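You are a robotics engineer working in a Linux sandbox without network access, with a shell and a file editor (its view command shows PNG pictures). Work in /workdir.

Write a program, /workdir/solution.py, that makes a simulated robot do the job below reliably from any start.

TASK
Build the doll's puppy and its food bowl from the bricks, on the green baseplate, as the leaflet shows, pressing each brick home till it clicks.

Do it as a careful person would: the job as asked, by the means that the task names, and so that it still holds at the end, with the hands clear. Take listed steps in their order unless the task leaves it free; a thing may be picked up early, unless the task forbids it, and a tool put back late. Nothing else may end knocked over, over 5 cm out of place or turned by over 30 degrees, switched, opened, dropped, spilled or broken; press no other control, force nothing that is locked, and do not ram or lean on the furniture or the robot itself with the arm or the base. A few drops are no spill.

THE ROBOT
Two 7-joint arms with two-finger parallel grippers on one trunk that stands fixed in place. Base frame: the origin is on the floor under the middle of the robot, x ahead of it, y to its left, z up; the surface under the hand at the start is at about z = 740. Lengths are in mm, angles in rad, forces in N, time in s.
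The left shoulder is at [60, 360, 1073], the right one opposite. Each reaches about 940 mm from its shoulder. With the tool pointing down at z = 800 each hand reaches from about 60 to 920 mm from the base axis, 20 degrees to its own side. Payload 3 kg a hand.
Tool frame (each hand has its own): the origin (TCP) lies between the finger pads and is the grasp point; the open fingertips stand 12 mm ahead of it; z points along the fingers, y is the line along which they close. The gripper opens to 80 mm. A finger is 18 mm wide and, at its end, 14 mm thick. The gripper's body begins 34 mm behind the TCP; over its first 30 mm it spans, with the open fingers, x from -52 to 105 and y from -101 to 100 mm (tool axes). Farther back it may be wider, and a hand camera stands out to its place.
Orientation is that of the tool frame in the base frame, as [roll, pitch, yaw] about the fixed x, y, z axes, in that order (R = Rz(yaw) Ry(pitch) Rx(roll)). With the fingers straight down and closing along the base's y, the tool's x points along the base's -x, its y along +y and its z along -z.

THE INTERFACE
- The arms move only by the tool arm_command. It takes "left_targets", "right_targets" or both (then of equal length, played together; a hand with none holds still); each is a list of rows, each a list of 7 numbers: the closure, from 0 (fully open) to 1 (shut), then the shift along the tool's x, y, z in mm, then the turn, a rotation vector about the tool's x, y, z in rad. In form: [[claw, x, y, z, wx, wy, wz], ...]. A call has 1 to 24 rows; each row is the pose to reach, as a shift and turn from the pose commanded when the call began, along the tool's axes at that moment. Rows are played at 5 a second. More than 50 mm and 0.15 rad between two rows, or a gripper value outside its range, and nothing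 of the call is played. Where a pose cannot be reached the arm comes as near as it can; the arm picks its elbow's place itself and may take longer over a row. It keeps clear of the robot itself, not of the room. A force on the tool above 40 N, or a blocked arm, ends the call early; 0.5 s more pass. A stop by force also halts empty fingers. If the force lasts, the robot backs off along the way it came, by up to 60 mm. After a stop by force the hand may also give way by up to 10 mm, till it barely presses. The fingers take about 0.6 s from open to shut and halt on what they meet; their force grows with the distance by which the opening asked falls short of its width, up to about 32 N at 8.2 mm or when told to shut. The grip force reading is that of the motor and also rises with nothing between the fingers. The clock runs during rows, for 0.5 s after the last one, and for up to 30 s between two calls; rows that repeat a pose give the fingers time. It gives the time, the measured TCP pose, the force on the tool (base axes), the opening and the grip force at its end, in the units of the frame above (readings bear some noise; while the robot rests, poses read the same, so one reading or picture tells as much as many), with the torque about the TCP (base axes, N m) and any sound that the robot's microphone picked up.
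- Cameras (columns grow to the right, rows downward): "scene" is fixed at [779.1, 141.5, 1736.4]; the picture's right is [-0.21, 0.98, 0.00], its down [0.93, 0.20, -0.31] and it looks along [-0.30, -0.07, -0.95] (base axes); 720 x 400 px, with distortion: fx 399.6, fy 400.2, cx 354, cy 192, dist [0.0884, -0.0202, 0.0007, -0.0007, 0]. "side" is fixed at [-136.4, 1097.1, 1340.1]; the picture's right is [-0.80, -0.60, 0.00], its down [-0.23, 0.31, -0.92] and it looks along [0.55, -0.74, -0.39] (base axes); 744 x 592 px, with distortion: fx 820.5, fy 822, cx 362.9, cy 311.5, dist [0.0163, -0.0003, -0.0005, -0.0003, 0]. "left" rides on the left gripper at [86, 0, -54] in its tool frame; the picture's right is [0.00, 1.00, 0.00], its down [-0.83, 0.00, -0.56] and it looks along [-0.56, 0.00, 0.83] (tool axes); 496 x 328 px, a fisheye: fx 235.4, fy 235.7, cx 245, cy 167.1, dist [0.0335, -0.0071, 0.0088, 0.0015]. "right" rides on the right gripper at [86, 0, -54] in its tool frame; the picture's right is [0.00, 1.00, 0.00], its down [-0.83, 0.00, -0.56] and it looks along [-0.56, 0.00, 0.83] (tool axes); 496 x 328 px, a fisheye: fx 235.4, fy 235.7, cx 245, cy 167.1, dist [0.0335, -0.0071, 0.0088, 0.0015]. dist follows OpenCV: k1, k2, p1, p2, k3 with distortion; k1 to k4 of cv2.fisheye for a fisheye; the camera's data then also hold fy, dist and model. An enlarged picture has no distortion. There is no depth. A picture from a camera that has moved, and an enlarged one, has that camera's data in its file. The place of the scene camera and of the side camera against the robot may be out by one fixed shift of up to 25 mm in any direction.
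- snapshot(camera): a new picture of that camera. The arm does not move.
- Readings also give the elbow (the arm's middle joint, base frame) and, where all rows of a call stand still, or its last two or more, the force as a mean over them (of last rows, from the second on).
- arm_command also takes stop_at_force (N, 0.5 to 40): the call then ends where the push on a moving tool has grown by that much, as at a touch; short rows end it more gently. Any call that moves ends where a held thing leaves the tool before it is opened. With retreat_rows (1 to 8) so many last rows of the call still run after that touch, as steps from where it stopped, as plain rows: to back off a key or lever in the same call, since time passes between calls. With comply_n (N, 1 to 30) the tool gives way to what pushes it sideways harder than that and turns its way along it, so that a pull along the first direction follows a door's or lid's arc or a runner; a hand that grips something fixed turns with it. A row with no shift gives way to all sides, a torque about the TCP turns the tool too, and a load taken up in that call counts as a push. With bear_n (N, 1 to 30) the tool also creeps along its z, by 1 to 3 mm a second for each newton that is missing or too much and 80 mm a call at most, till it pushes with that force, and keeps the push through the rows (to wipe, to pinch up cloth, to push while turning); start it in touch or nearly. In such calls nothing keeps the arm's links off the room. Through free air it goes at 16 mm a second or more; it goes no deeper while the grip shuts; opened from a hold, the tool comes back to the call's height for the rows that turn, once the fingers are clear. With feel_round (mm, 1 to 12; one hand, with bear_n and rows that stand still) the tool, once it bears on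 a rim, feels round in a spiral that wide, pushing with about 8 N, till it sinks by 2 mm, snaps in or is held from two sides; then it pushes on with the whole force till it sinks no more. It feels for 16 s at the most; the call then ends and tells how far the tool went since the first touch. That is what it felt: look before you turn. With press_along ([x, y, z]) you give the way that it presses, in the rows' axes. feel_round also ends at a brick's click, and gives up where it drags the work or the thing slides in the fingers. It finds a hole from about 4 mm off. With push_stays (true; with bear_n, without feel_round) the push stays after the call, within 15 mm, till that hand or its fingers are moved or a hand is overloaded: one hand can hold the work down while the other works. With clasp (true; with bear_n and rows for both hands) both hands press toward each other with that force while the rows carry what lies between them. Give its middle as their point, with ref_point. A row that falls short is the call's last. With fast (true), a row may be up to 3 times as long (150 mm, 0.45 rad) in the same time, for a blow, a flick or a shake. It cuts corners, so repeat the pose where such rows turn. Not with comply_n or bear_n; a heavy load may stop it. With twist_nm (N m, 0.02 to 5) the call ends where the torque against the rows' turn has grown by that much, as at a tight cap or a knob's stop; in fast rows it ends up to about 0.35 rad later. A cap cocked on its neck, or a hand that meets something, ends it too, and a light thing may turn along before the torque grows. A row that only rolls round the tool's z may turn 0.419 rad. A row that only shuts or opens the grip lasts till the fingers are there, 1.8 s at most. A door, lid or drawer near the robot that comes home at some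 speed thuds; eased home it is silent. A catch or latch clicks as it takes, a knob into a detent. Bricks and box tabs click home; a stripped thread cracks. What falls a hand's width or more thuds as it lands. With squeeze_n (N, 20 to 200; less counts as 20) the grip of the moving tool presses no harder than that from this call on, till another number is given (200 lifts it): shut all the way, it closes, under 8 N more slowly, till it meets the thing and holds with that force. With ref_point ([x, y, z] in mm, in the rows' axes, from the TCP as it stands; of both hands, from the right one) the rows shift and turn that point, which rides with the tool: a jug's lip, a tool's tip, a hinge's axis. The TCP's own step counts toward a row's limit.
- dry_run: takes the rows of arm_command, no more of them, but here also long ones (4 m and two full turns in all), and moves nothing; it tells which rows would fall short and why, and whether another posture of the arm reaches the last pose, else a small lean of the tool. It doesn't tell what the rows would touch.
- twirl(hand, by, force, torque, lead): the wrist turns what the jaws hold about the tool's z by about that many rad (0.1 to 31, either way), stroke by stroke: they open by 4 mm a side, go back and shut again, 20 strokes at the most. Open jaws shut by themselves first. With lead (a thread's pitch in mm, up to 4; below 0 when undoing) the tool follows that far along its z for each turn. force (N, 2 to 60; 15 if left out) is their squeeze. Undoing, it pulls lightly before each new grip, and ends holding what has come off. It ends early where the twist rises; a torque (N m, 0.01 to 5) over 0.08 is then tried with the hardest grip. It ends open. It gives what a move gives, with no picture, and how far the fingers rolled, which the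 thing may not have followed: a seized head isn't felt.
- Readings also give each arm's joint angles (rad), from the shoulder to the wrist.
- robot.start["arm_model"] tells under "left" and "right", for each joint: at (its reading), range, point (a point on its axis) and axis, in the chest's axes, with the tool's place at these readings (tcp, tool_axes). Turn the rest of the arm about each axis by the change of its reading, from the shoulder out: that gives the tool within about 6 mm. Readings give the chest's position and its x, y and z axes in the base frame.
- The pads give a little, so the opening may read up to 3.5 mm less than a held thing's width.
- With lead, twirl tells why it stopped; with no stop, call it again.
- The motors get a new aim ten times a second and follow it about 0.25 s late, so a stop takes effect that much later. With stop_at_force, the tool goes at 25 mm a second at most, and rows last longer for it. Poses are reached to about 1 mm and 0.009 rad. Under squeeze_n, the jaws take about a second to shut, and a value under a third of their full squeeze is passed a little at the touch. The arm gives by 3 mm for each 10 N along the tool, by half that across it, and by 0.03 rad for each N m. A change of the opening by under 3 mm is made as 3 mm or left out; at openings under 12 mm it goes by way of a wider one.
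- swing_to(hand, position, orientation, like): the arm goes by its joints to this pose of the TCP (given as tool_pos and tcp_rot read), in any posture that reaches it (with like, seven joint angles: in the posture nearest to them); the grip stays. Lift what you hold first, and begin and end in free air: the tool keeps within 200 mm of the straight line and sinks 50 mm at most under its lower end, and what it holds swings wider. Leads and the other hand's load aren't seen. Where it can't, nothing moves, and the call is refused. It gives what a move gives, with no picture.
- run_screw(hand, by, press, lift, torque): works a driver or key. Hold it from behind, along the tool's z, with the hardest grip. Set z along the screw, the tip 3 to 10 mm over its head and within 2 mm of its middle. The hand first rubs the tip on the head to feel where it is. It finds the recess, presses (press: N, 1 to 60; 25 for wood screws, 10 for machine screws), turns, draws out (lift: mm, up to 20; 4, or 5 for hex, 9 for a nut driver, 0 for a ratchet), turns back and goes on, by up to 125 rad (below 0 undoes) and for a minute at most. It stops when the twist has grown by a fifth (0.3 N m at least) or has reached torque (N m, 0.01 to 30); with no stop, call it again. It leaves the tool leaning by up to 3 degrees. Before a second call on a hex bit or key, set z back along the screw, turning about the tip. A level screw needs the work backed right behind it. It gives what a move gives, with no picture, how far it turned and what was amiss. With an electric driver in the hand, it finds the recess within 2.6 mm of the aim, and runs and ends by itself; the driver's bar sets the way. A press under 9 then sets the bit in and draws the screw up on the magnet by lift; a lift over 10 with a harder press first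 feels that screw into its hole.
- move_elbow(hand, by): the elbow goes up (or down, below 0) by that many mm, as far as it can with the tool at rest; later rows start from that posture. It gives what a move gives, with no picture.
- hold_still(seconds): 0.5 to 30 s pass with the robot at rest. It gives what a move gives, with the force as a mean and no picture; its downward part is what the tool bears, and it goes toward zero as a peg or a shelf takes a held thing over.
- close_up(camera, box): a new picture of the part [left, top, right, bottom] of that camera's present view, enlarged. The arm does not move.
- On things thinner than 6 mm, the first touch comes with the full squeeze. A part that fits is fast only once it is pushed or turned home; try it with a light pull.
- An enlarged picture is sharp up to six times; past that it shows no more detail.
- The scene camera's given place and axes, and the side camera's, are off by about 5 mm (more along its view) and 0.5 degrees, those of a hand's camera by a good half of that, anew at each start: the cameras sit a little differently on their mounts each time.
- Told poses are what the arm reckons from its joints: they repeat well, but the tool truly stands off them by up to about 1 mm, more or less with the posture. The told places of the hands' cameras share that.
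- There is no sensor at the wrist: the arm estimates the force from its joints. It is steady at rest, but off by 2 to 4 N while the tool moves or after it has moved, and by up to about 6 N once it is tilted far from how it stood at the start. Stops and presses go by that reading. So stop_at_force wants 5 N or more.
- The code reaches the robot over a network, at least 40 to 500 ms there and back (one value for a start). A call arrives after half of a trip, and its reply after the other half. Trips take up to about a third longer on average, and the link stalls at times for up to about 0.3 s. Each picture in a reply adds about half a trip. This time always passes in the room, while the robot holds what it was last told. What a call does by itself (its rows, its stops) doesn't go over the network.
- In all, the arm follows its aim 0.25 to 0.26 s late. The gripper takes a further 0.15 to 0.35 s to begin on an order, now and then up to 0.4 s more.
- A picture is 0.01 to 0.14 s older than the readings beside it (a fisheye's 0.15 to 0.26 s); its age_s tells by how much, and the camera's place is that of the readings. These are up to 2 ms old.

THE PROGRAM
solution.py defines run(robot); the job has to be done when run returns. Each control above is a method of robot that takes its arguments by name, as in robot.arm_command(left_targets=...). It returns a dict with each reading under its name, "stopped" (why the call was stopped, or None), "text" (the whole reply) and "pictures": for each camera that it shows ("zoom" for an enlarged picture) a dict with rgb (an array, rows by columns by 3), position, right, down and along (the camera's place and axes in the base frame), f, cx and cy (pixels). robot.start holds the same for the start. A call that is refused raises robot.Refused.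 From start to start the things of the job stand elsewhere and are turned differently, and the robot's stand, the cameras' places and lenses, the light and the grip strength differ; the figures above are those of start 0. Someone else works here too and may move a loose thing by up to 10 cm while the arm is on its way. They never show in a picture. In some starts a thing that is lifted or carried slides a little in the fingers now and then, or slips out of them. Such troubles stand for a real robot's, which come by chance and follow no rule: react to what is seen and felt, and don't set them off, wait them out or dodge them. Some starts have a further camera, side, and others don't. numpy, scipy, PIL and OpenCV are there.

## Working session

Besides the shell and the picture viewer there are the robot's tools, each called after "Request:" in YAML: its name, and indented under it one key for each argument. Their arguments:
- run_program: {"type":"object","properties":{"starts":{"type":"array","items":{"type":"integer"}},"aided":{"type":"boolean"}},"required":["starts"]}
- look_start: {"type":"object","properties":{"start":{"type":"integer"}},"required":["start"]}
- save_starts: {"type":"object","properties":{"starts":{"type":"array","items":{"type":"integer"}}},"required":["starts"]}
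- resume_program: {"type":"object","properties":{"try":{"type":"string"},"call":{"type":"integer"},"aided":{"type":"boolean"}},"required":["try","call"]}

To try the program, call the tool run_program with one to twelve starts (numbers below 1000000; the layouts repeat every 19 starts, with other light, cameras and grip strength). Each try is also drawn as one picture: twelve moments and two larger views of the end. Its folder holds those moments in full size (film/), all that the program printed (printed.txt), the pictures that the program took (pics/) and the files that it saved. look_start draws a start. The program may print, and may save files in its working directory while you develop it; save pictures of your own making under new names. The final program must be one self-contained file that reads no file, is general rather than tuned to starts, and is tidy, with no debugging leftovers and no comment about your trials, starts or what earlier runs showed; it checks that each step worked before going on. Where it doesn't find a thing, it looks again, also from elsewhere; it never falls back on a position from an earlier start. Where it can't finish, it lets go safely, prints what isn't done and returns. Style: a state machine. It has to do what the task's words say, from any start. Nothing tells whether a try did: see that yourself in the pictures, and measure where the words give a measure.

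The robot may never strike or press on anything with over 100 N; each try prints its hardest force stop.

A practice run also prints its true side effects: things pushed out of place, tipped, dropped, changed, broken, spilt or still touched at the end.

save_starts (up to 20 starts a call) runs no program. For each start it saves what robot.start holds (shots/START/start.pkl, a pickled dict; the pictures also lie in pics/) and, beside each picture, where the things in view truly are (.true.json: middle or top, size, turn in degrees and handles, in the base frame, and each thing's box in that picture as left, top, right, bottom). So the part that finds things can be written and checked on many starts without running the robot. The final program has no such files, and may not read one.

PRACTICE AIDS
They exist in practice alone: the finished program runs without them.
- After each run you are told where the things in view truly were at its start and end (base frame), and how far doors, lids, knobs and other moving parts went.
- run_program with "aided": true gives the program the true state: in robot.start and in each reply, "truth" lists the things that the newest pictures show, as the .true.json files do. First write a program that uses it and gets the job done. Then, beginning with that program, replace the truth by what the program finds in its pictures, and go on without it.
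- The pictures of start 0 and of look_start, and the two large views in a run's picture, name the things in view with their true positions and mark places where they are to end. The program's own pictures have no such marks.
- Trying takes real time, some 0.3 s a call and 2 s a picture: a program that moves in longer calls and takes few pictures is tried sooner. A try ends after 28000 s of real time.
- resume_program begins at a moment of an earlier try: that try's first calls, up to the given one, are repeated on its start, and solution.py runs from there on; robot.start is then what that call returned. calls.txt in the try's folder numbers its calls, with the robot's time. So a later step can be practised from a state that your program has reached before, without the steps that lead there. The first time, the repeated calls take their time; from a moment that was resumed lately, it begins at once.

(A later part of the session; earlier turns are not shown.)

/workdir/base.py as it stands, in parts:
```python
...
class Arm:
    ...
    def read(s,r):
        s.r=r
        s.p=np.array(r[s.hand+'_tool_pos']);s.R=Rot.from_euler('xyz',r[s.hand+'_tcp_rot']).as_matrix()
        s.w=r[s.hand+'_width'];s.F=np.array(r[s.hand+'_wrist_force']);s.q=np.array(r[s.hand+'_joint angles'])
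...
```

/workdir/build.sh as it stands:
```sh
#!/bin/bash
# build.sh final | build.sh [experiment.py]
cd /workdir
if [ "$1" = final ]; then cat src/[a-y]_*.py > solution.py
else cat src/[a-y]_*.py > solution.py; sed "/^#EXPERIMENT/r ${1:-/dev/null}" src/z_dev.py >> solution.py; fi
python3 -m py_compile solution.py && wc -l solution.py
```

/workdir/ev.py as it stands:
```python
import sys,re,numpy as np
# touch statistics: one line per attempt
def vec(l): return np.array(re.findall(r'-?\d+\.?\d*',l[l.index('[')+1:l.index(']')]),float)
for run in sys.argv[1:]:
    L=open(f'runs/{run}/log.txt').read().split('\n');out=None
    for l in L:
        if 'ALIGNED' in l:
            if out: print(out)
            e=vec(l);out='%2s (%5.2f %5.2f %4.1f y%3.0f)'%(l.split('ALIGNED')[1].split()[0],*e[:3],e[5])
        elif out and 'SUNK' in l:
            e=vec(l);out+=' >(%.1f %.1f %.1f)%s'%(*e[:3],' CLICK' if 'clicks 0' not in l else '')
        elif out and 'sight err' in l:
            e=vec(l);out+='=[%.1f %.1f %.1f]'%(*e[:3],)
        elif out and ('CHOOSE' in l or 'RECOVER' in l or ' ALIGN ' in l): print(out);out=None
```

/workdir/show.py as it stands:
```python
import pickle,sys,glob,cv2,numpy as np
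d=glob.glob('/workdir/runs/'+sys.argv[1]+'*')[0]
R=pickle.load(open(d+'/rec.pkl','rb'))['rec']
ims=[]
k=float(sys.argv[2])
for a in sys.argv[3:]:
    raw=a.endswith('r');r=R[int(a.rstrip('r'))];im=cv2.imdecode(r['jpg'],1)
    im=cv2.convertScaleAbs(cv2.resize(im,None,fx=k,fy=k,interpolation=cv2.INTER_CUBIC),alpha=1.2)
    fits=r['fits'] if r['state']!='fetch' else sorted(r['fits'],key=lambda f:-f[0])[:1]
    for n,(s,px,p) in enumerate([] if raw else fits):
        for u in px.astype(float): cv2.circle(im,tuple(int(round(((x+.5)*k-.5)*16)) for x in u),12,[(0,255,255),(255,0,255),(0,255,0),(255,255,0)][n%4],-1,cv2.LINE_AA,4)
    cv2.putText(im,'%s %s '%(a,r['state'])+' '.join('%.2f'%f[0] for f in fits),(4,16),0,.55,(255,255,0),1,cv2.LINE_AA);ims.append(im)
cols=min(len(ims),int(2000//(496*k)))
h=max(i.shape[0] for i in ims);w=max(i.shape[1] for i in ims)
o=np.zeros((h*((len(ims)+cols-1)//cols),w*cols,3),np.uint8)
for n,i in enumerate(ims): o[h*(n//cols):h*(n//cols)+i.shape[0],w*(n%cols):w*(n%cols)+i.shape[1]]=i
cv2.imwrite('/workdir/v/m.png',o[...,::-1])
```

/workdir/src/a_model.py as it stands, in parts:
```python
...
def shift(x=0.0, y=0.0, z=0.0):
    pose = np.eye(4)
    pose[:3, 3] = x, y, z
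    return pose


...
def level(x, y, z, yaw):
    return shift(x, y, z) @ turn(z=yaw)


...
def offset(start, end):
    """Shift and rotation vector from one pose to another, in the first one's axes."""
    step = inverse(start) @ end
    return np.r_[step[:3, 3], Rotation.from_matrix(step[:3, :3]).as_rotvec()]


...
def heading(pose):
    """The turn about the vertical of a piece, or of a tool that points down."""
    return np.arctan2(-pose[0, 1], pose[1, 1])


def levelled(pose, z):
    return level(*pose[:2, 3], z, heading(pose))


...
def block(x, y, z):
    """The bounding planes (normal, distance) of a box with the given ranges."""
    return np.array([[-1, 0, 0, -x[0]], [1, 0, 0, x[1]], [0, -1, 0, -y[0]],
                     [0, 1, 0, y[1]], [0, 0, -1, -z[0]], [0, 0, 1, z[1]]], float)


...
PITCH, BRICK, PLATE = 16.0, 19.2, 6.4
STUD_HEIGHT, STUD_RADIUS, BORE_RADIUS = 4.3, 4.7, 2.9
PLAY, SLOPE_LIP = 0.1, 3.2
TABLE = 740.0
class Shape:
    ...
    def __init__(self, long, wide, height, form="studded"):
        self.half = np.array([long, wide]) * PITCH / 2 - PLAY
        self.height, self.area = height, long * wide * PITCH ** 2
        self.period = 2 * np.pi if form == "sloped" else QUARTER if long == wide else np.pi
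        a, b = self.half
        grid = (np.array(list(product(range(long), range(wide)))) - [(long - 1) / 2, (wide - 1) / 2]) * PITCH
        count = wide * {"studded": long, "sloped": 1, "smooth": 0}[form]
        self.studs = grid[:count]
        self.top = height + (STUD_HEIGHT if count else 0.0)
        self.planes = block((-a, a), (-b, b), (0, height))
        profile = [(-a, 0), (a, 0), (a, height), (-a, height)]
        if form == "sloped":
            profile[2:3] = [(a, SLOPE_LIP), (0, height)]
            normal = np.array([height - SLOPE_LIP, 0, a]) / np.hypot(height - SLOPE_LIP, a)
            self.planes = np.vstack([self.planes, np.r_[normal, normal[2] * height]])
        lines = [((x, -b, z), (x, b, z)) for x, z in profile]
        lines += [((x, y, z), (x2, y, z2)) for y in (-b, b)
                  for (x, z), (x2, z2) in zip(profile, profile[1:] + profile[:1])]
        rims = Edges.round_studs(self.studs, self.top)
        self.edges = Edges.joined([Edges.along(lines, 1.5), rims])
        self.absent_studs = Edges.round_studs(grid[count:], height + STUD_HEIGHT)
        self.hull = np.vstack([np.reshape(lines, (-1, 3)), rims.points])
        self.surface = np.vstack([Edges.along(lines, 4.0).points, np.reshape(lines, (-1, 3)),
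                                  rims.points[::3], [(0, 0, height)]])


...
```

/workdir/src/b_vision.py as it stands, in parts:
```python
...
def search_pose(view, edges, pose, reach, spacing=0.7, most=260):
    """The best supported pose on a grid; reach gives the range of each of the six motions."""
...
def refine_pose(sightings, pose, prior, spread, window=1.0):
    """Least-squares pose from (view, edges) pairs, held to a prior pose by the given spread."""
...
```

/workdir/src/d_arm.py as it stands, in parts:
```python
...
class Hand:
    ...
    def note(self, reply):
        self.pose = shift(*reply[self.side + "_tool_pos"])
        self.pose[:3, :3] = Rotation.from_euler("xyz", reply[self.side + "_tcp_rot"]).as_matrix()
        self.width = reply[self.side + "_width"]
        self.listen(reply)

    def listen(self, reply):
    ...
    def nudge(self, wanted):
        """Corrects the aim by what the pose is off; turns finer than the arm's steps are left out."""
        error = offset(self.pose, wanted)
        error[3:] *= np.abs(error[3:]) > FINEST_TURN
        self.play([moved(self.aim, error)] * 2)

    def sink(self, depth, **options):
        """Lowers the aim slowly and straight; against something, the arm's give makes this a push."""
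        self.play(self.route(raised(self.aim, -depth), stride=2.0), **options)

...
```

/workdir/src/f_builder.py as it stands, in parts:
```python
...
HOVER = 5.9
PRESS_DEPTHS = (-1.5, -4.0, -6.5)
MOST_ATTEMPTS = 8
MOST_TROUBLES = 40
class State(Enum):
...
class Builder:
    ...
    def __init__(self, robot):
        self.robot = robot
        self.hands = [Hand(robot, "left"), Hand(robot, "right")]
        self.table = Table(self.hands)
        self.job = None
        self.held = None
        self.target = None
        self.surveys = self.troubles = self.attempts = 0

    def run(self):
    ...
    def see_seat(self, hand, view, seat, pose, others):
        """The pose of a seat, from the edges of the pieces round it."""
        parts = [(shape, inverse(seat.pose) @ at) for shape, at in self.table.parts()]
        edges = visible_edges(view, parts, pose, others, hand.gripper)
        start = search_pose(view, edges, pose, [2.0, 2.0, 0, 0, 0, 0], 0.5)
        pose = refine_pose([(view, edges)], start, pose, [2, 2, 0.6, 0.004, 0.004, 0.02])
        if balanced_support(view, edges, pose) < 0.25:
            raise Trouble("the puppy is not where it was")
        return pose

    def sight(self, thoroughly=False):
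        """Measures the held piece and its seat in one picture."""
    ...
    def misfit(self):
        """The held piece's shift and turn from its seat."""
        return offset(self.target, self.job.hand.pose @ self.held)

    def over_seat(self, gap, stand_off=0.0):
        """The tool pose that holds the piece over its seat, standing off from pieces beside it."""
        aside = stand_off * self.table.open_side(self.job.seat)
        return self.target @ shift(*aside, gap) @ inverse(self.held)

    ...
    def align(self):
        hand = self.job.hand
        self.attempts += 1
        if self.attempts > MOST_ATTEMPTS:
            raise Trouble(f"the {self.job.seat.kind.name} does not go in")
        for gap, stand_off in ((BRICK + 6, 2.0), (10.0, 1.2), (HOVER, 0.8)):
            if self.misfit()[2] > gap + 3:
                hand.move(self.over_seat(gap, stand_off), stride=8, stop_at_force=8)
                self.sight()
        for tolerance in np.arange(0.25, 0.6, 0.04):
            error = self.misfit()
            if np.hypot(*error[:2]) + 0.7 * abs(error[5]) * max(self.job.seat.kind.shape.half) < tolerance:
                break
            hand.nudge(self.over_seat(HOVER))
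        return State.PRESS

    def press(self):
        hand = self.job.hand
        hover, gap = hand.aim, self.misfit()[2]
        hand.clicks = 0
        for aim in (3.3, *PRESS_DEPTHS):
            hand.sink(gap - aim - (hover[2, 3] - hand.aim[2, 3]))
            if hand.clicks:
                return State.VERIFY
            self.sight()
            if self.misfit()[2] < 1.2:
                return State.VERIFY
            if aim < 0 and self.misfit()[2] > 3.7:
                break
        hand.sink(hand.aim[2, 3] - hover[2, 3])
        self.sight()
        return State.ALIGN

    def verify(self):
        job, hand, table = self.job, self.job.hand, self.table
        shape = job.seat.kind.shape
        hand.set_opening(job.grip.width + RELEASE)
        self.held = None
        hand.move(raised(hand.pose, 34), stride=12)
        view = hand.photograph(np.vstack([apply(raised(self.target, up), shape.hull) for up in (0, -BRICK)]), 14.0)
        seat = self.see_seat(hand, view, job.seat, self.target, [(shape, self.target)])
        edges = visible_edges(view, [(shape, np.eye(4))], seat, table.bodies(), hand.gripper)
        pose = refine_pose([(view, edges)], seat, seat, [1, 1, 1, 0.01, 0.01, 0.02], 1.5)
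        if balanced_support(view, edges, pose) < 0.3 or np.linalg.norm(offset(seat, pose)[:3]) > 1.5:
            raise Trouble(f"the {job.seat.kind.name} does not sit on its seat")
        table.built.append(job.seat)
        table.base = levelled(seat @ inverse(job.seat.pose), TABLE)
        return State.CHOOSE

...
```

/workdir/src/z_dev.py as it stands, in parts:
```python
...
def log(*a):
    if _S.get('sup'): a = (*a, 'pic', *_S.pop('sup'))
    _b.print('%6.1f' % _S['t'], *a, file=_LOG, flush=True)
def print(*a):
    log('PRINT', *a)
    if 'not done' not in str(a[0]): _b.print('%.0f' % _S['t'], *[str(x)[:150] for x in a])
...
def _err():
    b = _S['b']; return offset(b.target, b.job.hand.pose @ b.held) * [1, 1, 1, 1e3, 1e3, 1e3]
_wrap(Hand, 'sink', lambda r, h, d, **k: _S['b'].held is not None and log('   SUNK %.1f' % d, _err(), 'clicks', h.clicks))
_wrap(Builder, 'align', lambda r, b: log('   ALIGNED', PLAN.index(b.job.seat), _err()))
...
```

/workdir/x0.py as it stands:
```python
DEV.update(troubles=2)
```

```bash
cd /workdir && python3 - <<'EOF'
s=open('src/a_model.py').read()
s=s.replace("PLAY, SLOPE_LIP = 0.1, 3.2","PLAY, BEVEL, SLOPE_LIP = 0.1, 0.17, 3.2")
old=s[s.index("        a, b = self.half\n"):s.index("        lines = [((x, -b, z)")]
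new='''        (a, b), low, high = self.half - BEVEL, BEVEL, height - BEVEL
        grid = (np.array(list(product(range(long), range(wide)))) - [(long - 1) / 2, (wide - 1) / 2]) * PITCH
        count = wide * {"studded": long, "sloped": 1, "smooth": 0}[form]
        self.studs = grid[:count]
        self.top = height + (STUD_HEIGHT if count else 0.0)
        self.planes = block((-a, a), (-b, b), (low, high))
        profile = [(-a, low), (a, low), (a, high), (-a, high)]
        if form == "sloped":
            profile[2:3] = [(a, SLOPE_LIP), (0, high)]
            normal = np.array([high - SLOPE_LIP, 0, a]) / np.hypot(high - SLOPE_LIP, a)
            self.planes = np.vstack([self.planes, np.r_[normal, normal[2] * high]])
'''
s=s.replace(old,new)
s=s.replace("4.3, 4.7, 2.9","4.3, 4.62, 2.88")
open('src/a_model.py','w').write(s)

s=open('src/d_arm.py').read()
s=s.replace('''        self.width = reply[self.side + "_width"]
''','''        self.width = reply[self.side + "_width"]
        self.push = reply[self.side + "_wrist_force"][2]
''')
open('src/d_arm.py','w').write(s)

s=open('src/f_builder.py').read()
a=s.index('    def press(self');b=s.index('    def verify(self')
s=s[:a]+'''    def press(self):
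        hand = self.job.hand
        hover, idle = hand.aim, hand.push
        hand.clicks = 0
        hand.sink(self.misfit()[2] - 3.0)
        self.sight()
        for _ in range(7):
            hand.sink(4.0)
            gap, force = self.misfit()[2], hand.push - idle
            if force > 27 or (gap < 1.5 and hand.clicks) or (gap > 3.7 and force > 14):
                break
        hand.sink(hand.aim[2, 3] - hand.pose[2, 3] + 1.5)
        self.sight()
        gap = self.misfit()[2]
        if gap < 2.2:
            return State.VERIFY
        if gap > 3.4:
            self.skew = np.clip(1.5 * (gap - 4.2), -1, 1) + (0, 0, 0.5, -0.5)[self.attempts % 4]
        hand.sink(hand.aim[2, 3] - hover[2, 3])
        self.sight()
        return State.ALIGN

'''+s[b:]
s=s.replace('''            error = self.misfit()
            if np.hypot(*error[:2]) + 0.7 * abs(error[5]) * max(self.job.seat.kind.shape.half) < tolerance:
                break
            hand.nudge(self.over_seat(HOVER))
''','''            wanted = self.over_seat(HOVER) @ shift(x=self.skew)
            error = offset(wanted @ self.held, hand.pose @ self.held)
            if np.hypot(*error[:2]) + 0.7 * abs(error[5]) * max(self.job.seat.kind.shape.half) < tolerance:
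                break
            hand.nudge(wanted)
''')
s=s.replace("        self.attempts = 0\n        return State.APPROACH","        self.attempts, self.skew = 0, 0.0\n        return State.APPROACH")
s=s.replace("PRESS_DEPTHS = (-1.5, -4.0, -6.5)\n","")
s=s.replace('''        start = search_pose(view, edges, pose, [2.0, 2.0, 0, 0, 0, 0], 0.5)
        pose = refine_pose([(view, edges)], start, pose, [2, 2, 0.6, 0.004, 0.004, 0.02])
''','''        start = search_pose(view, edges, pose, [3.0, 3.0, 0, 0, 0, 0], 0.5)
        upright = levelled(pose, TABLE + seat.pose[2, 3])
        pose = refine_pose([(view, edges)], start, upright, [2, 2, 0.6, 0.004, 0.004, 0.02])
''')
open('src/f_builder.py','w').write(s)

s=open('src/z_dev.py').read()
s=s.replace('''    b = _S['b']; return offset(b.target, b.job.hand.pose @ b.held) * [1, 1, 1, 1e3, 1e3, 1e3]''','''    b = _S['b']; h = b.job.hand.pose; F = level(*b.target[:3, 3], heading(h) + np.pi)
    e = offset(b.target, h @ b.held); M = F[:3, :3].T @ b.target[:3, :3]
    return np.r_[M @ e[:3], M @ e[3:] * 1e3]''')
s=s.replace("log('   SUNK %.1f' % d, _err(), 'clicks', h.clicks)","log('   SUNK %.1f' % d, _err(), 'clicks', h.clicks, 'F', h.push)")
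open('src/z_dev.py','w').write(s)
s=open('ev.py').read()
s=s.replace("""out+=' >(%.1f %.1f %.1f)%s'%(*e[:3],' CLICK' if 'clicks 0' not in l else '')""","""out+=' %.1f@%.0f%s'%(e[2],float(l.split(' F ')[1].split()[0]),'*'*int(l.split('clicks ')[1].split()[0]))""")
s=s.replace("""        elif out and ('CHOOSE'""","""        elif 'PRINT' in l and 'not done' not in l: print(out or '',l[:150]);out=None
        elif out and ('CHOOSE'""")
open('ev.py','w').write(s)
EOF
./build.sh x0.py
```

```text
1547 solution.py
```

Request:
run_program:
  starts: [2]
  aided: true

```text
start 2: the program ran to its end; ended at 666 s after 527 calls; force stops 0; side effects: none; picture: runs/013_start2/film.png
truly, at the start (base frame, mm): green base plate middle [711.0, 8.0, 745.0], turned -90.0 degrees; white two-by-two brick middle [771.0, -171.0, 752.0], turned 79.0 degrees; white two-by-two brick middle [856.0, 62.0, 752.0], turned 59.0 degrees; orange two-by-two brick middle [536.0, 121.0, 752.0], turned -6.0 degrees; orange two-by-two brick middle [645.0, -354.0, 752.0], turned 25.0 degrees; blue two-by-two brick middle [781.0, 398.0, 752.0], turned 140.0 degrees; yellow two-by-two building tile middle [667.0, -114.0, 743.0], turned 8.0 degrees; white two-by-six building plate middle [717.0, 308.0, 745.0], turned 63.0 degrees; orange two-by-four brick middle [587.0, -282.0, 752.0], turned 122.0 degrees; white two-by-two brick middle [861.0, -340.0, 752.0], turned 163.0 degrees; brown two-by-two building tile middle [590.0, 309.0, 743.0], turned 139.0 degrees; orange two-by-two sloped brick middle [802.0, 146.0, 752.0], turned 32.0 degrees; red two-by-two building plate middle [608.0, -53.0, 745.0], turned 5.0 degrees; white two-by-three brick middle [539.0, 38.0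, 752.0], turned -88.0 degrees; orange two-by-four building plate middle [835.0, -36.0, 745.0], turned 29.0 degrees; black one-by-two building tile middle [617.0, 211.0, 743.0], turned -18.0 degrees
truly, at the end (base frame, mm): green base plate middle [714.0, 34.0, 745.0], turned -91.0 degrees; white two-by-two brick middle [715.0, 82.0, 758.0], turned -1.0 degrees; white two-by-two brick middle [714.0, 18.0, 803.0], turned -1.0 degrees; orange two-by-two brick middle [715.0, 82.0, 777.0], turned 89.0 degrees; orange two-by-two brick middle [645.0, -354.0, 752.0], turned 25.0 degrees; blue two-by-two brick middle [680.0, -29.0, 758.0], turned -1.0 degrees; yellow two-by-two building tile middle [680.0, -29.0, 769.0], turned -91.0 degrees; white two-by-six building plate middle [714.0, 50.0, 790.0], turned 89.0 degrees; orange two-by-four brick middle [715.0, 66.0, 803.0], turned 89.0 degrees; white two-by-two brick middle [714.0, 18.0, 758.0], turned -91.0 degrees; brown two-by-two building tile middle [714.0, 50.0, 814.0], turned 89.0 degrees; orange two-by-two sloped brick middle [715.0, 82.0, 822.0], turned -91.0 degrees; red two-by-two building plate middle [714.0, 18.0, 816.0], turned -91.0 degrees; white two-by-three brick middle [713.0, -52.0, 758.0], turned 84.0 degrees; orange two-by-four building plate middle [835.0, -36.0, 745.0], turned 29.0 degrees; black one-by-two building tile middle [714.0, -9.0, 754.0], turned -2.0 degrees
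508 fetch: the orange sloped brick is not where it was
621 press: the puppy is not where it was
660 verify: the black 1x2 tile does not sit on its seat
built 13 troubles 3 real 764
```

```bash
cd /workdir && python3 ev.py 013_start2
```

```text
 0 ( 0.03 -0.46  6.3 y  1) 3.6@4=[0.0 0.1 3.5] 2.8@8 0.1@12* 0.1@6*=[-0.0 -0.0 0.1]
 1 (-0.07 -0.08  5.8 y -4) 3.7@3=[0.2 0.0 3.7] 3.2@8 0.6@10 0.3@16* -0.0@4*=[0.2 0.1 0.1]
 2 ( 0.38  0.06  5.9 y  0) 3.2@2=[0.3 0.1 3.6] 3.0@9 0.4@10* 0.6@2*=[-0.0 0.1 0.3]
 3 ( 0.27 -0.10  5.7 y  3) 3.3@1=[0.1 0.0 3.5] 3.1@7 -0.0@12* -0.0@6*=[0.1 0.1 0.2]
 4 ( 0.38  0.08  5.5 y -2) 3.3@0=[0.1 -0.0 3.6] 3.1@6 0.7@9 0.3@16* 0.2@2*=[0.0 0.0 0.3]
 5 (-0.22 -0.29  6.2 y -1) 4.0@5=[0.4 -0.0 3.9] 3.4@11 0.5@10* 0.5@4*=[0.3 0.0 0.5]
 6 ( 0.34 -0.20  5.3 y  1) 4.1@2=[0.4 0.0 4.0] 3.6@8 3.3@14 0.2@18* 0.1@5*=[0.3 -0.1 0.3]
 7 ( 0.14  0.04  5.7 y -5) 4.0@1=[-1.0 0.1 4.2] 4.1@8 4.1@15 0.9@16 0.4@21* 0.4@4*=[-0.2 0.1 -0.1]
 8 ( 0.62 -0.54  6.0 y  1) 4.0@2=[-0.0 -0.4 4.2] 3.4@7 1.6@10 0.5@16* 0.5@4*=[0.5 -0.0 0.5]
 9 ( 0.17  0.03  5.0 y -4) 3.6@2=[-0.0 0.0 3.9] 3.1@6 0.9@9 -0.1@13* -0.1@3*=[-0.1 -0.0 0.2]
10 ( 0.18 -0.26  6.5 y  2) 4.4@4=[0.3 -0.6 3.6] 3.8@10 -0.4@11* -0.4@4*=[-0.7 0.0 -0.5]
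  508.2 PRINT fetch: the orange sloped brick is not where it was
11 ( 0.01 -0.14  6.0 y -0) 3.7@1=[0.3 -0.2 3.8] 2.8@8 2.1@11 -0.1@16 -0.2@22 -0.4@27* -0.3@2*=[0.3 -0.1 -0.2]
12 ( 0.26 -0.03  6.5 y  3) 4.2@4=[0.5 -0.0 3.8] 3.1@9 0.2@10* 0.2@5*=[0.7 -0.0 0.5]
13 ( 0.59  0.24  5.8 y -5) 3.6@0=[0.6 0.3 3.5] 3.3@6 2.9@12 1.8@16 -13.2@-0 -16.6@-0 -21.4@-0 -25.0@-1 -26.5@-1  620.6 PRINT press: the puppy is not where it was pic 161:0.75 161:0.15
13 (-0.31 -0.17  5.6 y  0) 3.5@1=[-0.1 -0.3 3.5] -0.6@2 -4.7@0 -8.1@0 -12.8@-1 -16.4@1 -19.4@2 -19.5@9 -19.5@3=[0.1 -0.8 -19.4]  660.0 PRINT verify: the black 1x2 tile does not sit on its seat pic 173:0.53 173:0.08
```

```bash
cd /workdir && grep -A32 "ALIGNED 13" runs/013_start2/log.txt | head -20 | cut -c1-190; grep "JOB.*black" runs/013_start2/log.txt; python3 show.py 013_start2 1 157 160 161r 162r
```

```text
 608.3    ALIGNED 13 [ 0.59  0.24  5.82 -3.36 -1.84 -5.18]
 608.3 PRESS (real 672)
 609.5    cmd l 3  [712.3, -30.8, 854.0] F [1.0, -1.1, 0.5] w 31.0
 609.5    SUNK 2.8 [ 0.69  0.34  3.62 -3.36 -1.84 -5.18] clicks 0 F 0.5
 609.5    sight err [ 0.55  0.3   3.5  -3.72 -3.69 -5.82] held [ 0.26 -0.91 -0.29 -9.45  3.04  1.07] seat [ 0.3   0.02  0.5   2.87  1.17 -1.44] pic 160:0.75 160:0.80
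 611.1    cmd l 4  [712.6, -31.2, 853.8] F [-0.6, -0.1, 6.1] w 31.0
 611.1    SUNK 4.0 [ 0.12 -0.01  3.3  -3.73 -1.69 -5.81] clicks 0 F 6.1
 612.5    cmd l 4  [712.8, -32.4, 853.4] F [-1.8, -1.1, 12.3] w 31.0 heard: pop
 612.5    SUNK 4.0 [-1.11 -0.23  2.9  -3.74  1.31 -5.81] clicks 0 F 12.3
 614.0    cmd l 4  [713.1, -34.1, 852.3] F [-2.4, -2.7, 16.2] w 31.0 heard: pop, pop
 614.0    SUNK 4.0 [-2.86 -0.59  1.81 -5.75  5.31 -4.82] clicks 0 F 16.2
 615.4    cmd l 4  [712.3, -31.3, 837.3] F [1.3, -2.5, -0.2] w 31.0
 615.4    SUNK 4.0 [  0.05   0.29 -13.2   -3.73  -3.69  -4.82] clicks 0 F -0.2
 616.8    cmd l 4  [712.4, -31.6, 833.9] F [1.5, -2.3, -0.2] w 31.0
 616.8    SUNK 4.0 [ -0.25   0.18 -16.6   -3.73  -3.69  -4.82] clicks 0 F -0.2
 618.2    cmd l 4  [712.6, -31.8, 829.1] F [1.0, -0.4, -0.3] w 31.0
 618.2    SUNK 4.0 [ -0.45  -0.02 -21.4   -3.73  -3.69  -4.82] clicks 0 F -0.3
 619.6    cmd l 4  [712.4, -31.2, 825.5] F [1.1, -1.2, -0.6] w 31.0
 619.6    SUNK 4.0 [  0.15   0.19 -25.    -3.73  -3.69  -4.82] clicks 0 F -0.6
 620.6    cmd l 2  [712.3, -31.3, 824.0] F [1.0, -1.9, -1.3] w 31.0
 582.4    JOB left black 1x2 tile [616.9 210.3 753.7 | -107.9] seat 13 spot False cost 42 grip 0 w 32 open 47 slack 218
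```

View /workdir/v/m.png

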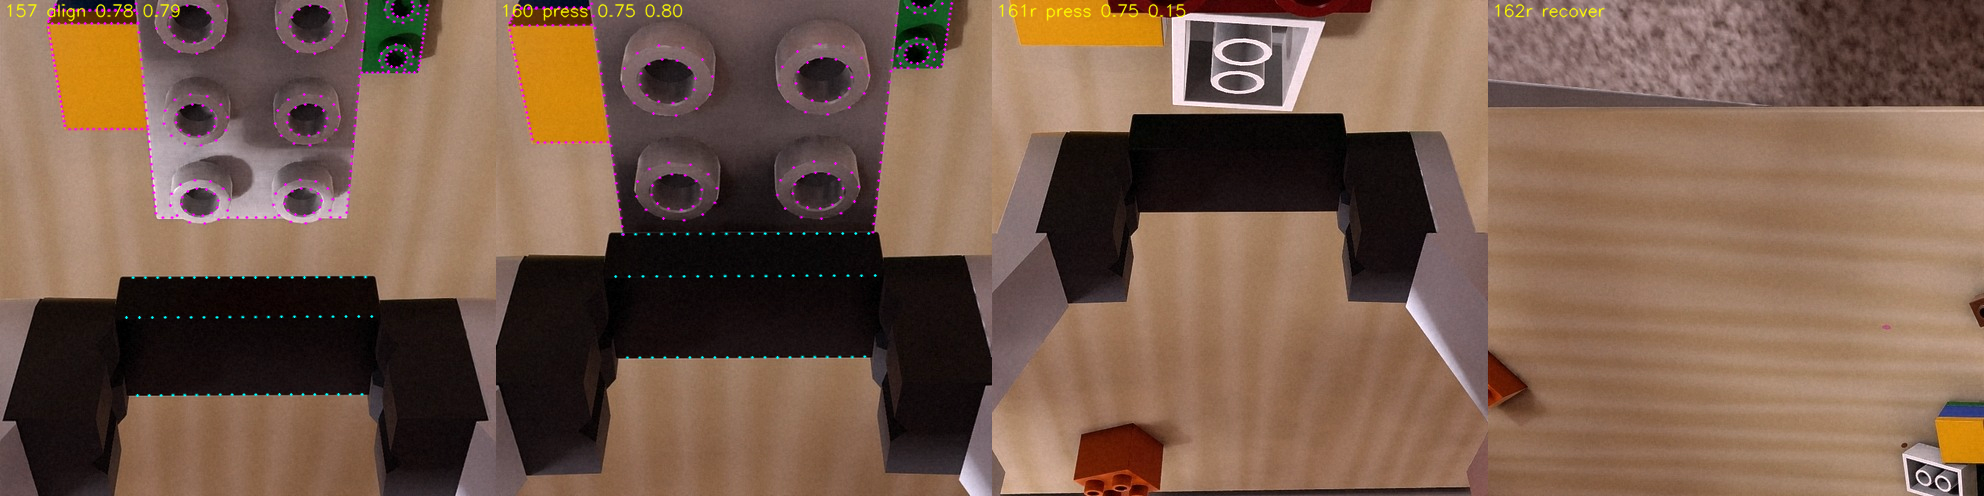

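```bash
cd /workdir && awk '$2>604 && $2<613' runs/013_start2/calls.txt; cat > raw.py <<'EOF'
import numpy as np
from scipy.spatial.transform import Rotation as Rot
np.set_printoptions(precision=1,suppress=True,linewidth=200)
class A:
    def __init__(s,robot,side,claw=1): s.robot=robot;s.side=side;s.claw=claw;s.r=robot.start;s.p0=np.array(s.r[side+'_tool_pos']);s.F0=np.array(s.r[side+'_wrist_force'])
    def go(s,d,n=2,quiet=False,**k):
        R=Rot.from_euler('xyz',s.r[s.side+'_tcp_rot']).as_matrix();t=R.T@np.array(d,float)
        rows=[[s.claw,*map(float,t*min(1,(i+1)/n)),0,0,0] for i in range(n+1)]
        s.r=s.robot.arm_command(**{s.side+'_targets':rows},**k)
        s.p=np.array(s.r[s.side+'_tool_pos'])-s.p0;s.F=np.array(s.r[s.side+'_wrist_force'])-s.F0
        s.heard=' '.join(l for l in s.r['text'].split('\n') if 'heard' in l or 'stopped' in l)
        if not quiet: print(np.array(d,float),'p',s.p,'F',s.F,'T',s.r[s.side+'_torque'],s.heard)
EOF
cat raw.py > solution.py; cat >> solution.py <<'EOF'
def run(robot):
    a=A(robot,'left')
    a.go([0,-.6,0]);a.go([0,0,-2])
    for i in range(12):
        a.go([0,.15,-1])
        if 'click' in a.heard or a.p[2]<-8: break
EOF
```

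```text
474 604.2 s arm_command
475 605.2 s arm_command
476 606.3 s arm_command
477 607.3 s arm_command
478 608.3 s arm_command
479 609.5 s arm_command
480 609.6 s close_up
481 611.1 s arm_command
482 612.5 s arm_command
```

Request:
resume_program:
  try: "013_start2"
  call: 478
  aided: true

```text
start 2: the program ran to its end; ended at 625 s after 14 calls; force stops 0; side effects: puppy is still touched; picture: runs/014_start2/film.png
truly, at the start (base frame, mm): green base plate middle [711.0, 8.0, 745.0], turned -90.0 degrees; white two-by-two brick middle [771.0, -171.0, 752.0], turned 79.0 degrees; white two-by-two brick middle [856.0, 62.0, 752.0], turned 59.0 degrees; orange two-by-two brick middle [536.0, 121.0, 752.0], turned -6.0 degrees; orange two-by-two brick middle [645.0, -354.0, 752.0], turned 25.0 degrees; blue two-by-two brick middle [781.0, 398.0, 752.0], turned 140.0 degrees; yellow two-by-two building tile middle [667.0, -114.0, 743.0], turned 8.0 degrees; white two-by-six building plate middle [717.0, 308.0, 745.0], turned 63.0 degrees; orange two-by-four brick middle [587.0, -282.0, 752.0], turned 122.0 degrees; white two-by-two brick middle [861.0, -340.0, 752.0], turned 163.0 degrees; brown two-by-two building tile middle [590.0, 309.0, 743.0], turned 139.0 degrees; orange two-by-two sloped brick middle [802.0, 146.0, 752.0], turned 32.0 degrees; red two-by-two building plate middle [608.0, -53.0, 745.0], turned 5.0 degrees; white two-by-three brick middle [539.0, 38.0, 752.0], turned -88.0 degrees; orange two-by-four building plate middle [835.0, -36.0, 745.0], turned 29.0 degrees; black one-by-two building tile middle [617.0, 211.0, 743.0], turned -18.0 degrees
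truly, at the end (base frame, mm): green base plate middle [713.0, 8.0, 745.0], turned -90.0 degrees; white two-by-two brick middle [713.0, 56.0, 758.0], turned 0.0 degrees; white two-by-two brick middle [713.0, -8.0, 803.0], turned 0.0 degrees; orange two-by-two brick middle [714.0, 56.0, 777.0], turned 90.0 degrees; orange two-by-two brick middle [645.0, -354.0, 752.0], turned 25.0 degrees; blue two-by-two brick middle [681.0, -55.0, 758.0], turned -1.0 degrees; yellow two-by-two building tile middle [681.0, -55.0, 769.0], turned -91.0 degrees; white two-by-six building plate middle [713.0, 24.0, 790.0], turned 90.0 degrees; orange two-by-four brick middle [713.0, 40.0, 803.0], turned 90.0 degrees; white two-by-two brick middle [713.0, -8.0, 758.0], turned -90.0 degrees; brown two-by-two building tile middle [713.0, 24.0, 814.0], turned 90.0 degrees; orange two-by-two sloped brick middle [714.0, 56.0, 822.0], turned -90.0 degrees; red two-by-two building plate middle [713.0, -8.0, 816.0], turned -90.0 degrees; white two-by-three brick middle [713.0, -17.0, 829.0], turned -90.0 degrees; orange two-by-four building plate middle [835.0, -36.0, 745.0], turned 29.0 degrees; black one-by-two building tile middle [713.0, -32.0, 842.0], turned -1.0 degrees
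[ 0.  -0.6  0. ] p [-0.1 -1.4 -0.1] F [ 0.   0.9 -0.5] T [0.12, 0.14, -0.07] 
[ 0.  0. -2.] p [ 0.2 -1.2 -2.2] F [-1.   1.6  0.7] T [0.01, 0.04, -0.05] 
[ 0.   0.1 -1. ] p [ 0.2 -1.3 -2.2] F [-1.   1.3  2. ] T [0.03, 0.04, -0.05] 
[ 0.   0.1 -1. ] p [ 0.2 -1.3 -2.2] F [-0.5  1.2  2.5] T [0.02, 0.05, -0.05] 
[ 0.   0.1 -1. ] p [ 0.1 -1.1 -2.3] F [-0.6  0.2  4.1] T [0.0, 0.06, -0.06] 
[ 0.   0.1 -1. ] p [ 0.2 -1.2 -2.4] F [-1.   0.3  5.6] T [0.01, 0.08, -0.06] 
[ 0.   0.1 -1. ] p [ 0.2 -1.2 -2.4] F [-0.9  0.3  7.2] T [0.0, 0.14, -0.04] 
[ 0.   0.1 -1. ] p [ 0.2 -1.2 -2.4] F [-2.   1.   8.9] T [-0.02, 0.14, -0.05] 
[ 0.   0.1 -1. ] p [ 0.3 -1.3 -2.4] F [-2.4  1.2 10.4] T [-0.01, 0.17, -0.07] 
[ 0.   0.1 -1. ] p [ 0.4 -1.6 -2.6] F [-2.6  1.2 11.6] T [-0.02, 0.2, -0.07] 
[ 0.   0.1 -1. ] p [ 0.4 -1.6 -2.6] F [-2.3  0.  13. ] T [-0.04, 0.21, -0.06] 
[ 0.   0.1 -1. ] p [ 0.5 -1.7 -2.7] F [-2.8  0.1 14.6] T [-0.01, 0.2, -0.03] 
[ 0.   0.1 -1. ] p [ 0.5 -2.1 -2.9] F [-3.  -0.2 15. ] T [-0.04, 0.23, -0.06] heard: pop
[ 0.   0.1 -1. ] p [ 0.5 -2.3 -3.1] F [-2.6 -1.1 16.7] T [-0.09, 0.23, -0.05]
```

```bash
cd /workdir && cat raw.py > solution.py; cat >> solution.py <<'EOF'
def run(robot):
    a=A(robot,'left')
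    a.go([0,0,-2.5]);a.go([0,-.5,0])
    for i in range(11):
        a.go([0,.2,-1])
        if 'click' in a.heard or a.p[2]<-8: break
EOF
```

```text
(no output)
```

Request:
resume_program:
  try: "013_start2"
  call: 478
  aided: true

```text
start 2: the program ran to its end; ended at 624 s after 13 calls; force stops 0; side effects: puppy is still touched; picture: runs/015_start2/film.png
truly, at the start (base frame, mm): green base plate middle [711.0, 8.0, 745.0], turned -90.0 degrees; white two-by-two brick middle [771.0, -171.0, 752.0], turned 79.0 degrees; white two-by-two brick middle [856.0, 62.0, 752.0], turned 59.0 degrees; orange two-by-two brick middle [536.0, 121.0, 752.0], turned -6.0 degrees; orange two-by-two brick middle [645.0, -354.0, 752.0], turned 25.0 degrees; blue two-by-two brick middle [781.0, 398.0, 752.0], turned 140.0 degrees; yellow two-by-two building tile middle [667.0, -114.0, 743.0], turned 8.0 degrees; white two-by-six building plate middle [717.0, 308.0, 745.0], turned 63.0 degrees; orange two-by-four brick middle [587.0, -282.0, 752.0], turned 122.0 degrees; white two-by-two brick middle [861.0, -340.0, 752.0], turned 163.0 degrees; brown two-by-two building tile middle [590.0, 309.0, 743.0], turned 139.0 degrees; orange two-by-two sloped brick middle [802.0, 146.0, 752.0], turned 32.0 degrees; red two-by-two building plate middle [608.0, -53.0, 745.0], turned 5.0 degrees; white two-by-three brick middle [539.0, 38.0, 752.0], turned -88.0 degrees; orange two-by-four building plate middle [835.0, -36.0, 745.0], turned 29.0 degrees; black one-by-two building tile middle [617.0, 211.0, 743.0], turned -18.0 degrees
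truly, at the end (base frame, mm): green base plate middle [713.0, 8.0, 745.0], turned -90.0 degrees; white two-by-two brick middle [713.0, 56.0, 758.0], turned 0.0 degrees; white two-by-two brick middle [713.0, -8.0, 803.0], turned 0.0 degrees; orange two-by-two brick middle [714.0, 56.0, 777.0], turned 90.0 degrees; orange two-by-two brick middle [645.0, -354.0, 752.0], turned 25.0 degrees; blue two-by-two brick middle [681.0, -55.0, 758.0], turned -1.0 degrees; yellow two-by-two building tile middle [681.0, -55.0, 769.0], turned -91.0 degrees; white two-by-six building plate middle [713.0, 24.0, 790.0], turned 90.0 degrees; orange two-by-four brick middle [713.0, 40.0, 803.0], turned 90.0 degrees; white two-by-two brick middle [713.0, -8.0, 758.0], turned -90.0 degrees; brown two-by-two building tile middle [713.0, 24.0, 814.0], turned 90.0 degrees; orange two-by-two sloped brick middle [714.0, 56.0, 822.0], turned -90.0 degrees; red two-by-two building plate middle [713.0, -8.0, 816.0], turned -90.0 degrees; white two-by-three brick middle [713.0, -16.0, 829.0], turned -90.0 degrees; orange two-by-four building plate middle [835.0, -36.0, 745.0], turned 29.0 degrees; black one-by-two building tile middle [713.0, -31.0, 843.0], turned -1.0 degrees
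[ 0.   0.  -2.5] p [-0.2 -0.4 -2.2] F [-0.1  0.2  1. ] T [0.22, 0.07, 0.05] 
[ 0.  -0.5  0. ] p [ 0.2 -1.4 -2.2] F [-0.5  0.5  0.7] T [0.14, 0.09, 0.04] 
[ 0.   0.2 -1. ] p [ 0.2 -1.4 -2.2] F [-0.6  0.3  3. ] T [0.14, 0.12, 0.03] 
[ 0.   0.2 -1. ] p [ 0.  -0.9 -2.3] F [-0.7  0.9  5.1] T [0.13, 0.15, -0.02] 
[ 0.   0.2 -1. ] p [ 0.  -1.  -2.4] F [-0.2 -0.8  6. ] T [0.1, 0.17, -0.01] 
[ 0.   0.2 -1. ] p [ 0.  -1.  -2.4] F [-0.8 -0.3  7.7] T [0.11, 0.16, -0.02] 
[ 0.   0.2 -1. ] p [ 0.1 -1.  -2.4] F [-1.  -0.1  9.3] T [0.1, 0.23, -0.01] 
[ 0.   0.2 -1. ] p [ 0.1 -1.1 -2.5] F [-2.   0.4 11. ] T [0.07, 0.22, -0.01] 
[ 0.   0.2 -1. ] p [ 0.1 -1.  -2.5] F [-1.2 -1.2 12.2] T [0.06, 0.23, -0.01] 
[ 0.   0.2 -1. ] p [ 0.2 -1.  -2.5] F [-1.6 -0.9 13.7] T [0.06, 0.26, -0.02] 
[ 0.   0.2 -1. ] p [ 0.3 -1.1 -2.6] F [-2.  -0.7 15. ] T [0.06, 0.28, -0.03] 
[ 0.   0.2 -1. ] p [ 0.  -1.4 -2.7] F [-2.5 -1.5 16.2] T [0.1, 0.27, 0.03] heard: pop
[ 0.   0.2 -1. ] p [ 0.  -1.4 -2.8] F [-1.9 -2.6 16.2] T [0.07, 0.29, 0.03]
```

```bash
cd /workdir && cat raw.py > solution.py; cat >> solution.py <<'EOF'
def run(robot):
    a=A(robot,'left');c=np.zeros(3)
    def to(p):
        nonlocal c
        a.go(np.array(p)-c,quiet=True);c=np.array(p,float)
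    for x in (0,1,-1):
        o=[]
        for y in (1,0,-1,-2,-3):
            to([x,y,0]);to([x,y,-4.5]);o.append('%s F%.0f'%(a.p,a.F[2]));to([x,y,0.5])
        print(*o)
EOF
```

```text
(no output)
```

Request:
resume_program:
  try: "013_start2"
  call: 478
  aided: true

```text
start 2: the program ran to its end; ended at 663 s after 45 calls; force stops 0; side effects: puppy is still touched; picture: runs/016_start2/film.png
truly, at the start (base frame, mm): green base plate middle [711.0, 8.0, 745.0], turned -90.0 degrees; white two-by-two brick middle [771.0, -171.0, 752.0], turned 79.0 degrees; white two-by-two brick middle [856.0, 62.0, 752.0], turned 59.0 degrees; orange two-by-two brick middle [536.0, 121.0, 752.0], turned -6.0 degrees; orange two-by-two brick middle [645.0, -354.0, 752.0], turned 25.0 degrees; blue two-by-two brick middle [781.0, 398.0, 752.0], turned 140.0 degrees; yellow two-by-two building tile middle [667.0, -114.0, 743.0], turned 8.0 degrees; white two-by-six building plate middle [717.0, 308.0, 745.0], turned 63.0 degrees; orange two-by-four brick middle [587.0, -282.0, 752.0], turned 122.0 degrees; white two-by-two brick middle [861.0, -340.0, 752.0], turned 163.0 degrees; brown two-by-two building tile middle [590.0, 309.0, 743.0], turned 139.0 degrees; orange two-by-two sloped brick middle [802.0, 146.0, 752.0], turned 32.0 degrees; red two-by-two building plate middle [608.0, -53.0, 745.0], turned 5.0 degrees; white two-by-three brick middle [539.0, 38.0, 752.0], turned -88.0 degrees; orange two-by-four building plate middle [835.0, -36.0, 745.0], turned 29.0 degrees; black one-by-two building tile middle [617.0, 211.0, 743.0], turned -18.0 degrees
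truly, at the end (base frame, mm): green base plate middle [713.0, 8.0, 745.0], turned -91.0 degrees; white two-by-two brick middle [713.0, 56.0, 758.0], turned -1.0 degrees; white two-by-two brick middle [713.0, -8.0, 803.0], turned -1.0 degrees; orange two-by-two brick middle [713.0, 56.0, 777.0], turned 89.0 degrees; orange two-by-two brick middle [645.0, -354.0, 752.0], turned 25.0 degrees; blue two-by-two brick middle [680.0, -55.0, 758.0], turned -1.0 degrees; yellow two-by-two building tile middle [680.0, -55.0, 769.0], turned -91.0 degrees; white two-by-six building plate middle [713.0, 24.0, 790.0], turned 89.0 degrees; orange two-by-four brick middle [713.0, 40.0, 803.0], turned 89.0 degrees; white two-by-two brick middle [713.0, -8.0, 758.0], turned -91.0 degrees; brown two-by-two building tile middle [713.0, 24.0, 814.0], turned 89.0 degrees; orange two-by-two sloped brick middle [714.0, 56.0, 822.0], turned -91.0 degrees; red two-by-two building plate middle [713.0, -8.0, 816.0], turned -91.0 degrees; white two-by-three brick middle [713.0, -16.0, 829.0], turned -91.0 degrees; orange two-by-four building plate middle [835.0, -36.0, 745.0], turned 29.0 degrees; black one-by-two building tile middle [711.0, -34.0, 846.0], turned -1.0 degrees
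[-0.1  0.5 -2.3] F5 [ 0.  -0.6 -2. ] F3 [ 0.2 -1.4 -2.3] F4 [ 0.3 -2.8 -3.3] F2 [ 0.3 -3.9 -2.5] F4
[ 1.   0.5 -2.4] F4 [ 1.4 -0.6 -2.3] F3 [ 1.  -1.9 -2.5] F4 [ 1.5 -2.7 -2.3] F4 [ 1.2 -4.1 -2.3] F5
[-0.9  0.3 -2.3] F4 [-1.3 -0.8 -2.5] F4 [-1.2 -1.7 -2.4] F4 [-0.7 -2.7 -2.6] F3 [-1.3 -4.2 -2.6] F3
```

```bash
cd /workdir && grep -E "JOB|ALIGNED|VERIFY" -B3 runs/013_start2/log.txt | grep -E "JOB|sight err" | cut -c1-180 | awk '/JOB/{print $3,$4,$5,$6,$7,$8,$9,$10,$11,$12} /sight/{print}' | grep -E "^(left|right)|err \[ *-?[0-9.]+ +-?[0-9.]+ +-?0\." | cut -c1-170; cat raw.py > solution.py; cat >> solution.py <<'EOF'
def run(robot):
    a=A(robot,'left')
    a.go([0,-1.7,0]);a.go([0,0,-3.5])
    for i in range(11):
        a.go([0,.15,-1])
        if 'click' in a.heard or a.p[2]<-8: break
EOF
```

```text
right white 2x2 brick [769.9 -170.3 758.5 | 79.3] seat
  67.1    sight err [-0.02 -0.    0.08 -4.03  1.45  0.68] held [ 0.07  0.21  0.56 -6.33 -3.89  0.08] seat [-0.99  0.75  0.08 -0.78  0.68 -0.12] pic 35:0.82 35:0.90
right white 2x2 brick [866.5 -341.1 759.9 | -16.5] seat
  97.1    sight err [ 0.21  0.05  0.14  3.03 -3.05 -1.96] held [-0.26 -0.08 -0.15 -1.41 -3.43 -1.35] seat [-0.41  0.78 -0.05 -0.91  0.09 -2.43] pic 44:0.78 44:0.78
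left orange 2x2 brick [536.7 120.5 758.5 | -96.5] seat
 136.2    sight err [-0.    0.06  0.28  5.1   1.52 -0.01] held [-0.05 -0.71  1.24 -1.87 -1.73  1.9 ] seat [-0.72  0.44  0.55  0.62 -0.23  0.83] pic 53:0.81 53:0.77
right orange 2x2 brick [562.5 -185.5 758.5 | 78.7] seat
 172.5    sight err [ 0.14  0.05  0.16  5.98 -4.31  0.73] held [ 0.06 -0.01  0.8   4.75 -1.15 -3.02] seat [ 0.02 -0.17 -0.07  0.44 -0.55  1.96] pic 62:0.78 62:0.75
left blue 2x2 brick [781.0 397.4 758.5 | -39.8] seat
 221.0    sight err [ 0.04  0.02  0.26 -3.83  2.33 -1.58] held [0.01 0.18 0.07 1.11 5.84 5.22] seat [-0.54  0.12  0.41  0.43  1.08  0.99] pic 71:0.74 71:0.81
right yellow 2x2 tile [666.0 -113.1 753.7 | 98.0] seat
 261.6    sight err [ 0.32  0.01  0.53  1.54  2.04 -4.26] held [-0.12 -0.28  0.49 -5.84  2.11 -1.52] seat [ 0.05  1.25  0.06 -2.88  0.06  5.04] pic 80:0.90 80:0.82
left white 2x6 plate [716.7 307.7 753.7 | -117.4] seat
 303.9    sight err [ 0.31 -0.08  0.26 -0.27 -0.17 -1.74] held [ 0.1   0.01  0.76 -0.93  4.26 -4.18] seat [ 0.3   0.9   0.4  -1.61  3.08  2.33] pic 89:0.73 89:0.78
right orange 2x4 brick [586.0 -281.4 758.5 | 121.5] seat
 342.2    sight err [-0.23  0.08 -0.05  1.86  2.17  1.47] held [ 0.28 -0.04  0.15 -3.48  0.97  2.86] seat [-0.67  0.42  0.2  -1.76 -1.2  -6.43] pic 98:0.78 98:0.80
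left white 2x2 brick [849.1 64.7 761.3 | -30.5] seat
left white 2x2 brick [557.1 126.7 758.5 | -89.4] seat
 400.3    sight err [ 0.47 -0.01  0.46 -3.34  4.07 -2.44] held [-0.6  -0.03  0.96 -3.97  0.15 -2.52] seat [ 0.53  0.52  0.59 -2.72  1.22  2.67] pic 109:0.53 109:0.81
left brown 2x2 tile [590.0 308.8 753.7 | -40.8] seat
 437.9    sight err [-0.14 -0.02  0.21 -1.56 -4.73  2.15] held [0.03 0.02 0.79 0.35 5.23 1.57] seat [-0.35  0.4   0.47 -1.8   0.51 -8.71] pic 118:0.69 118:0.82
right red 2x2 plate [608.7 -63.7 753.7 | 95.2] seat
right red 2x2 plate [557.0 -74.3 753.7 | 45.5] seat
 494.6    sight err [-0.66  0.03 -0.51 -0.33  8.23  1.59] held [-0.46 -0.03  0.16 -1.85 13.69 -2.09] seat [ 1.12  0.09  0.46 -3.08 -3.55  1.82] pic 129:0.79 129:0.82
left orange sloped brick [795.8 141.0 759.9 | 31.7] seat
left orange sloped brick [779.6 208.6 758.5 | -23.2] seat
 551.3    sight err [ 0.28 -0.07 -0.2  -3.95 -8.78  5.14] held [-1.    0.15  0.79  0.42 26.46  2.82] seat [-0.59  0.02  0.88 -3.95  3.68  2.72] pic 143:0.71 143:0.81
left white 2x3 brick [538.7 38.5 758.5 | -87.8] seat
 579.5    sight err [ 0.73 -0.04  0.5  -1.97  0.81  1.6 ] held [-0.29 -0.02  0.52 -2.19 -0.29 -1.45] seat [ 1.58  1.5   0.22 -2.58  5.51  2.25] pic 152:0.77 152:0.81
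left black 1x2 tile [616.9 210.3 753.7 | -107.9] seat
```

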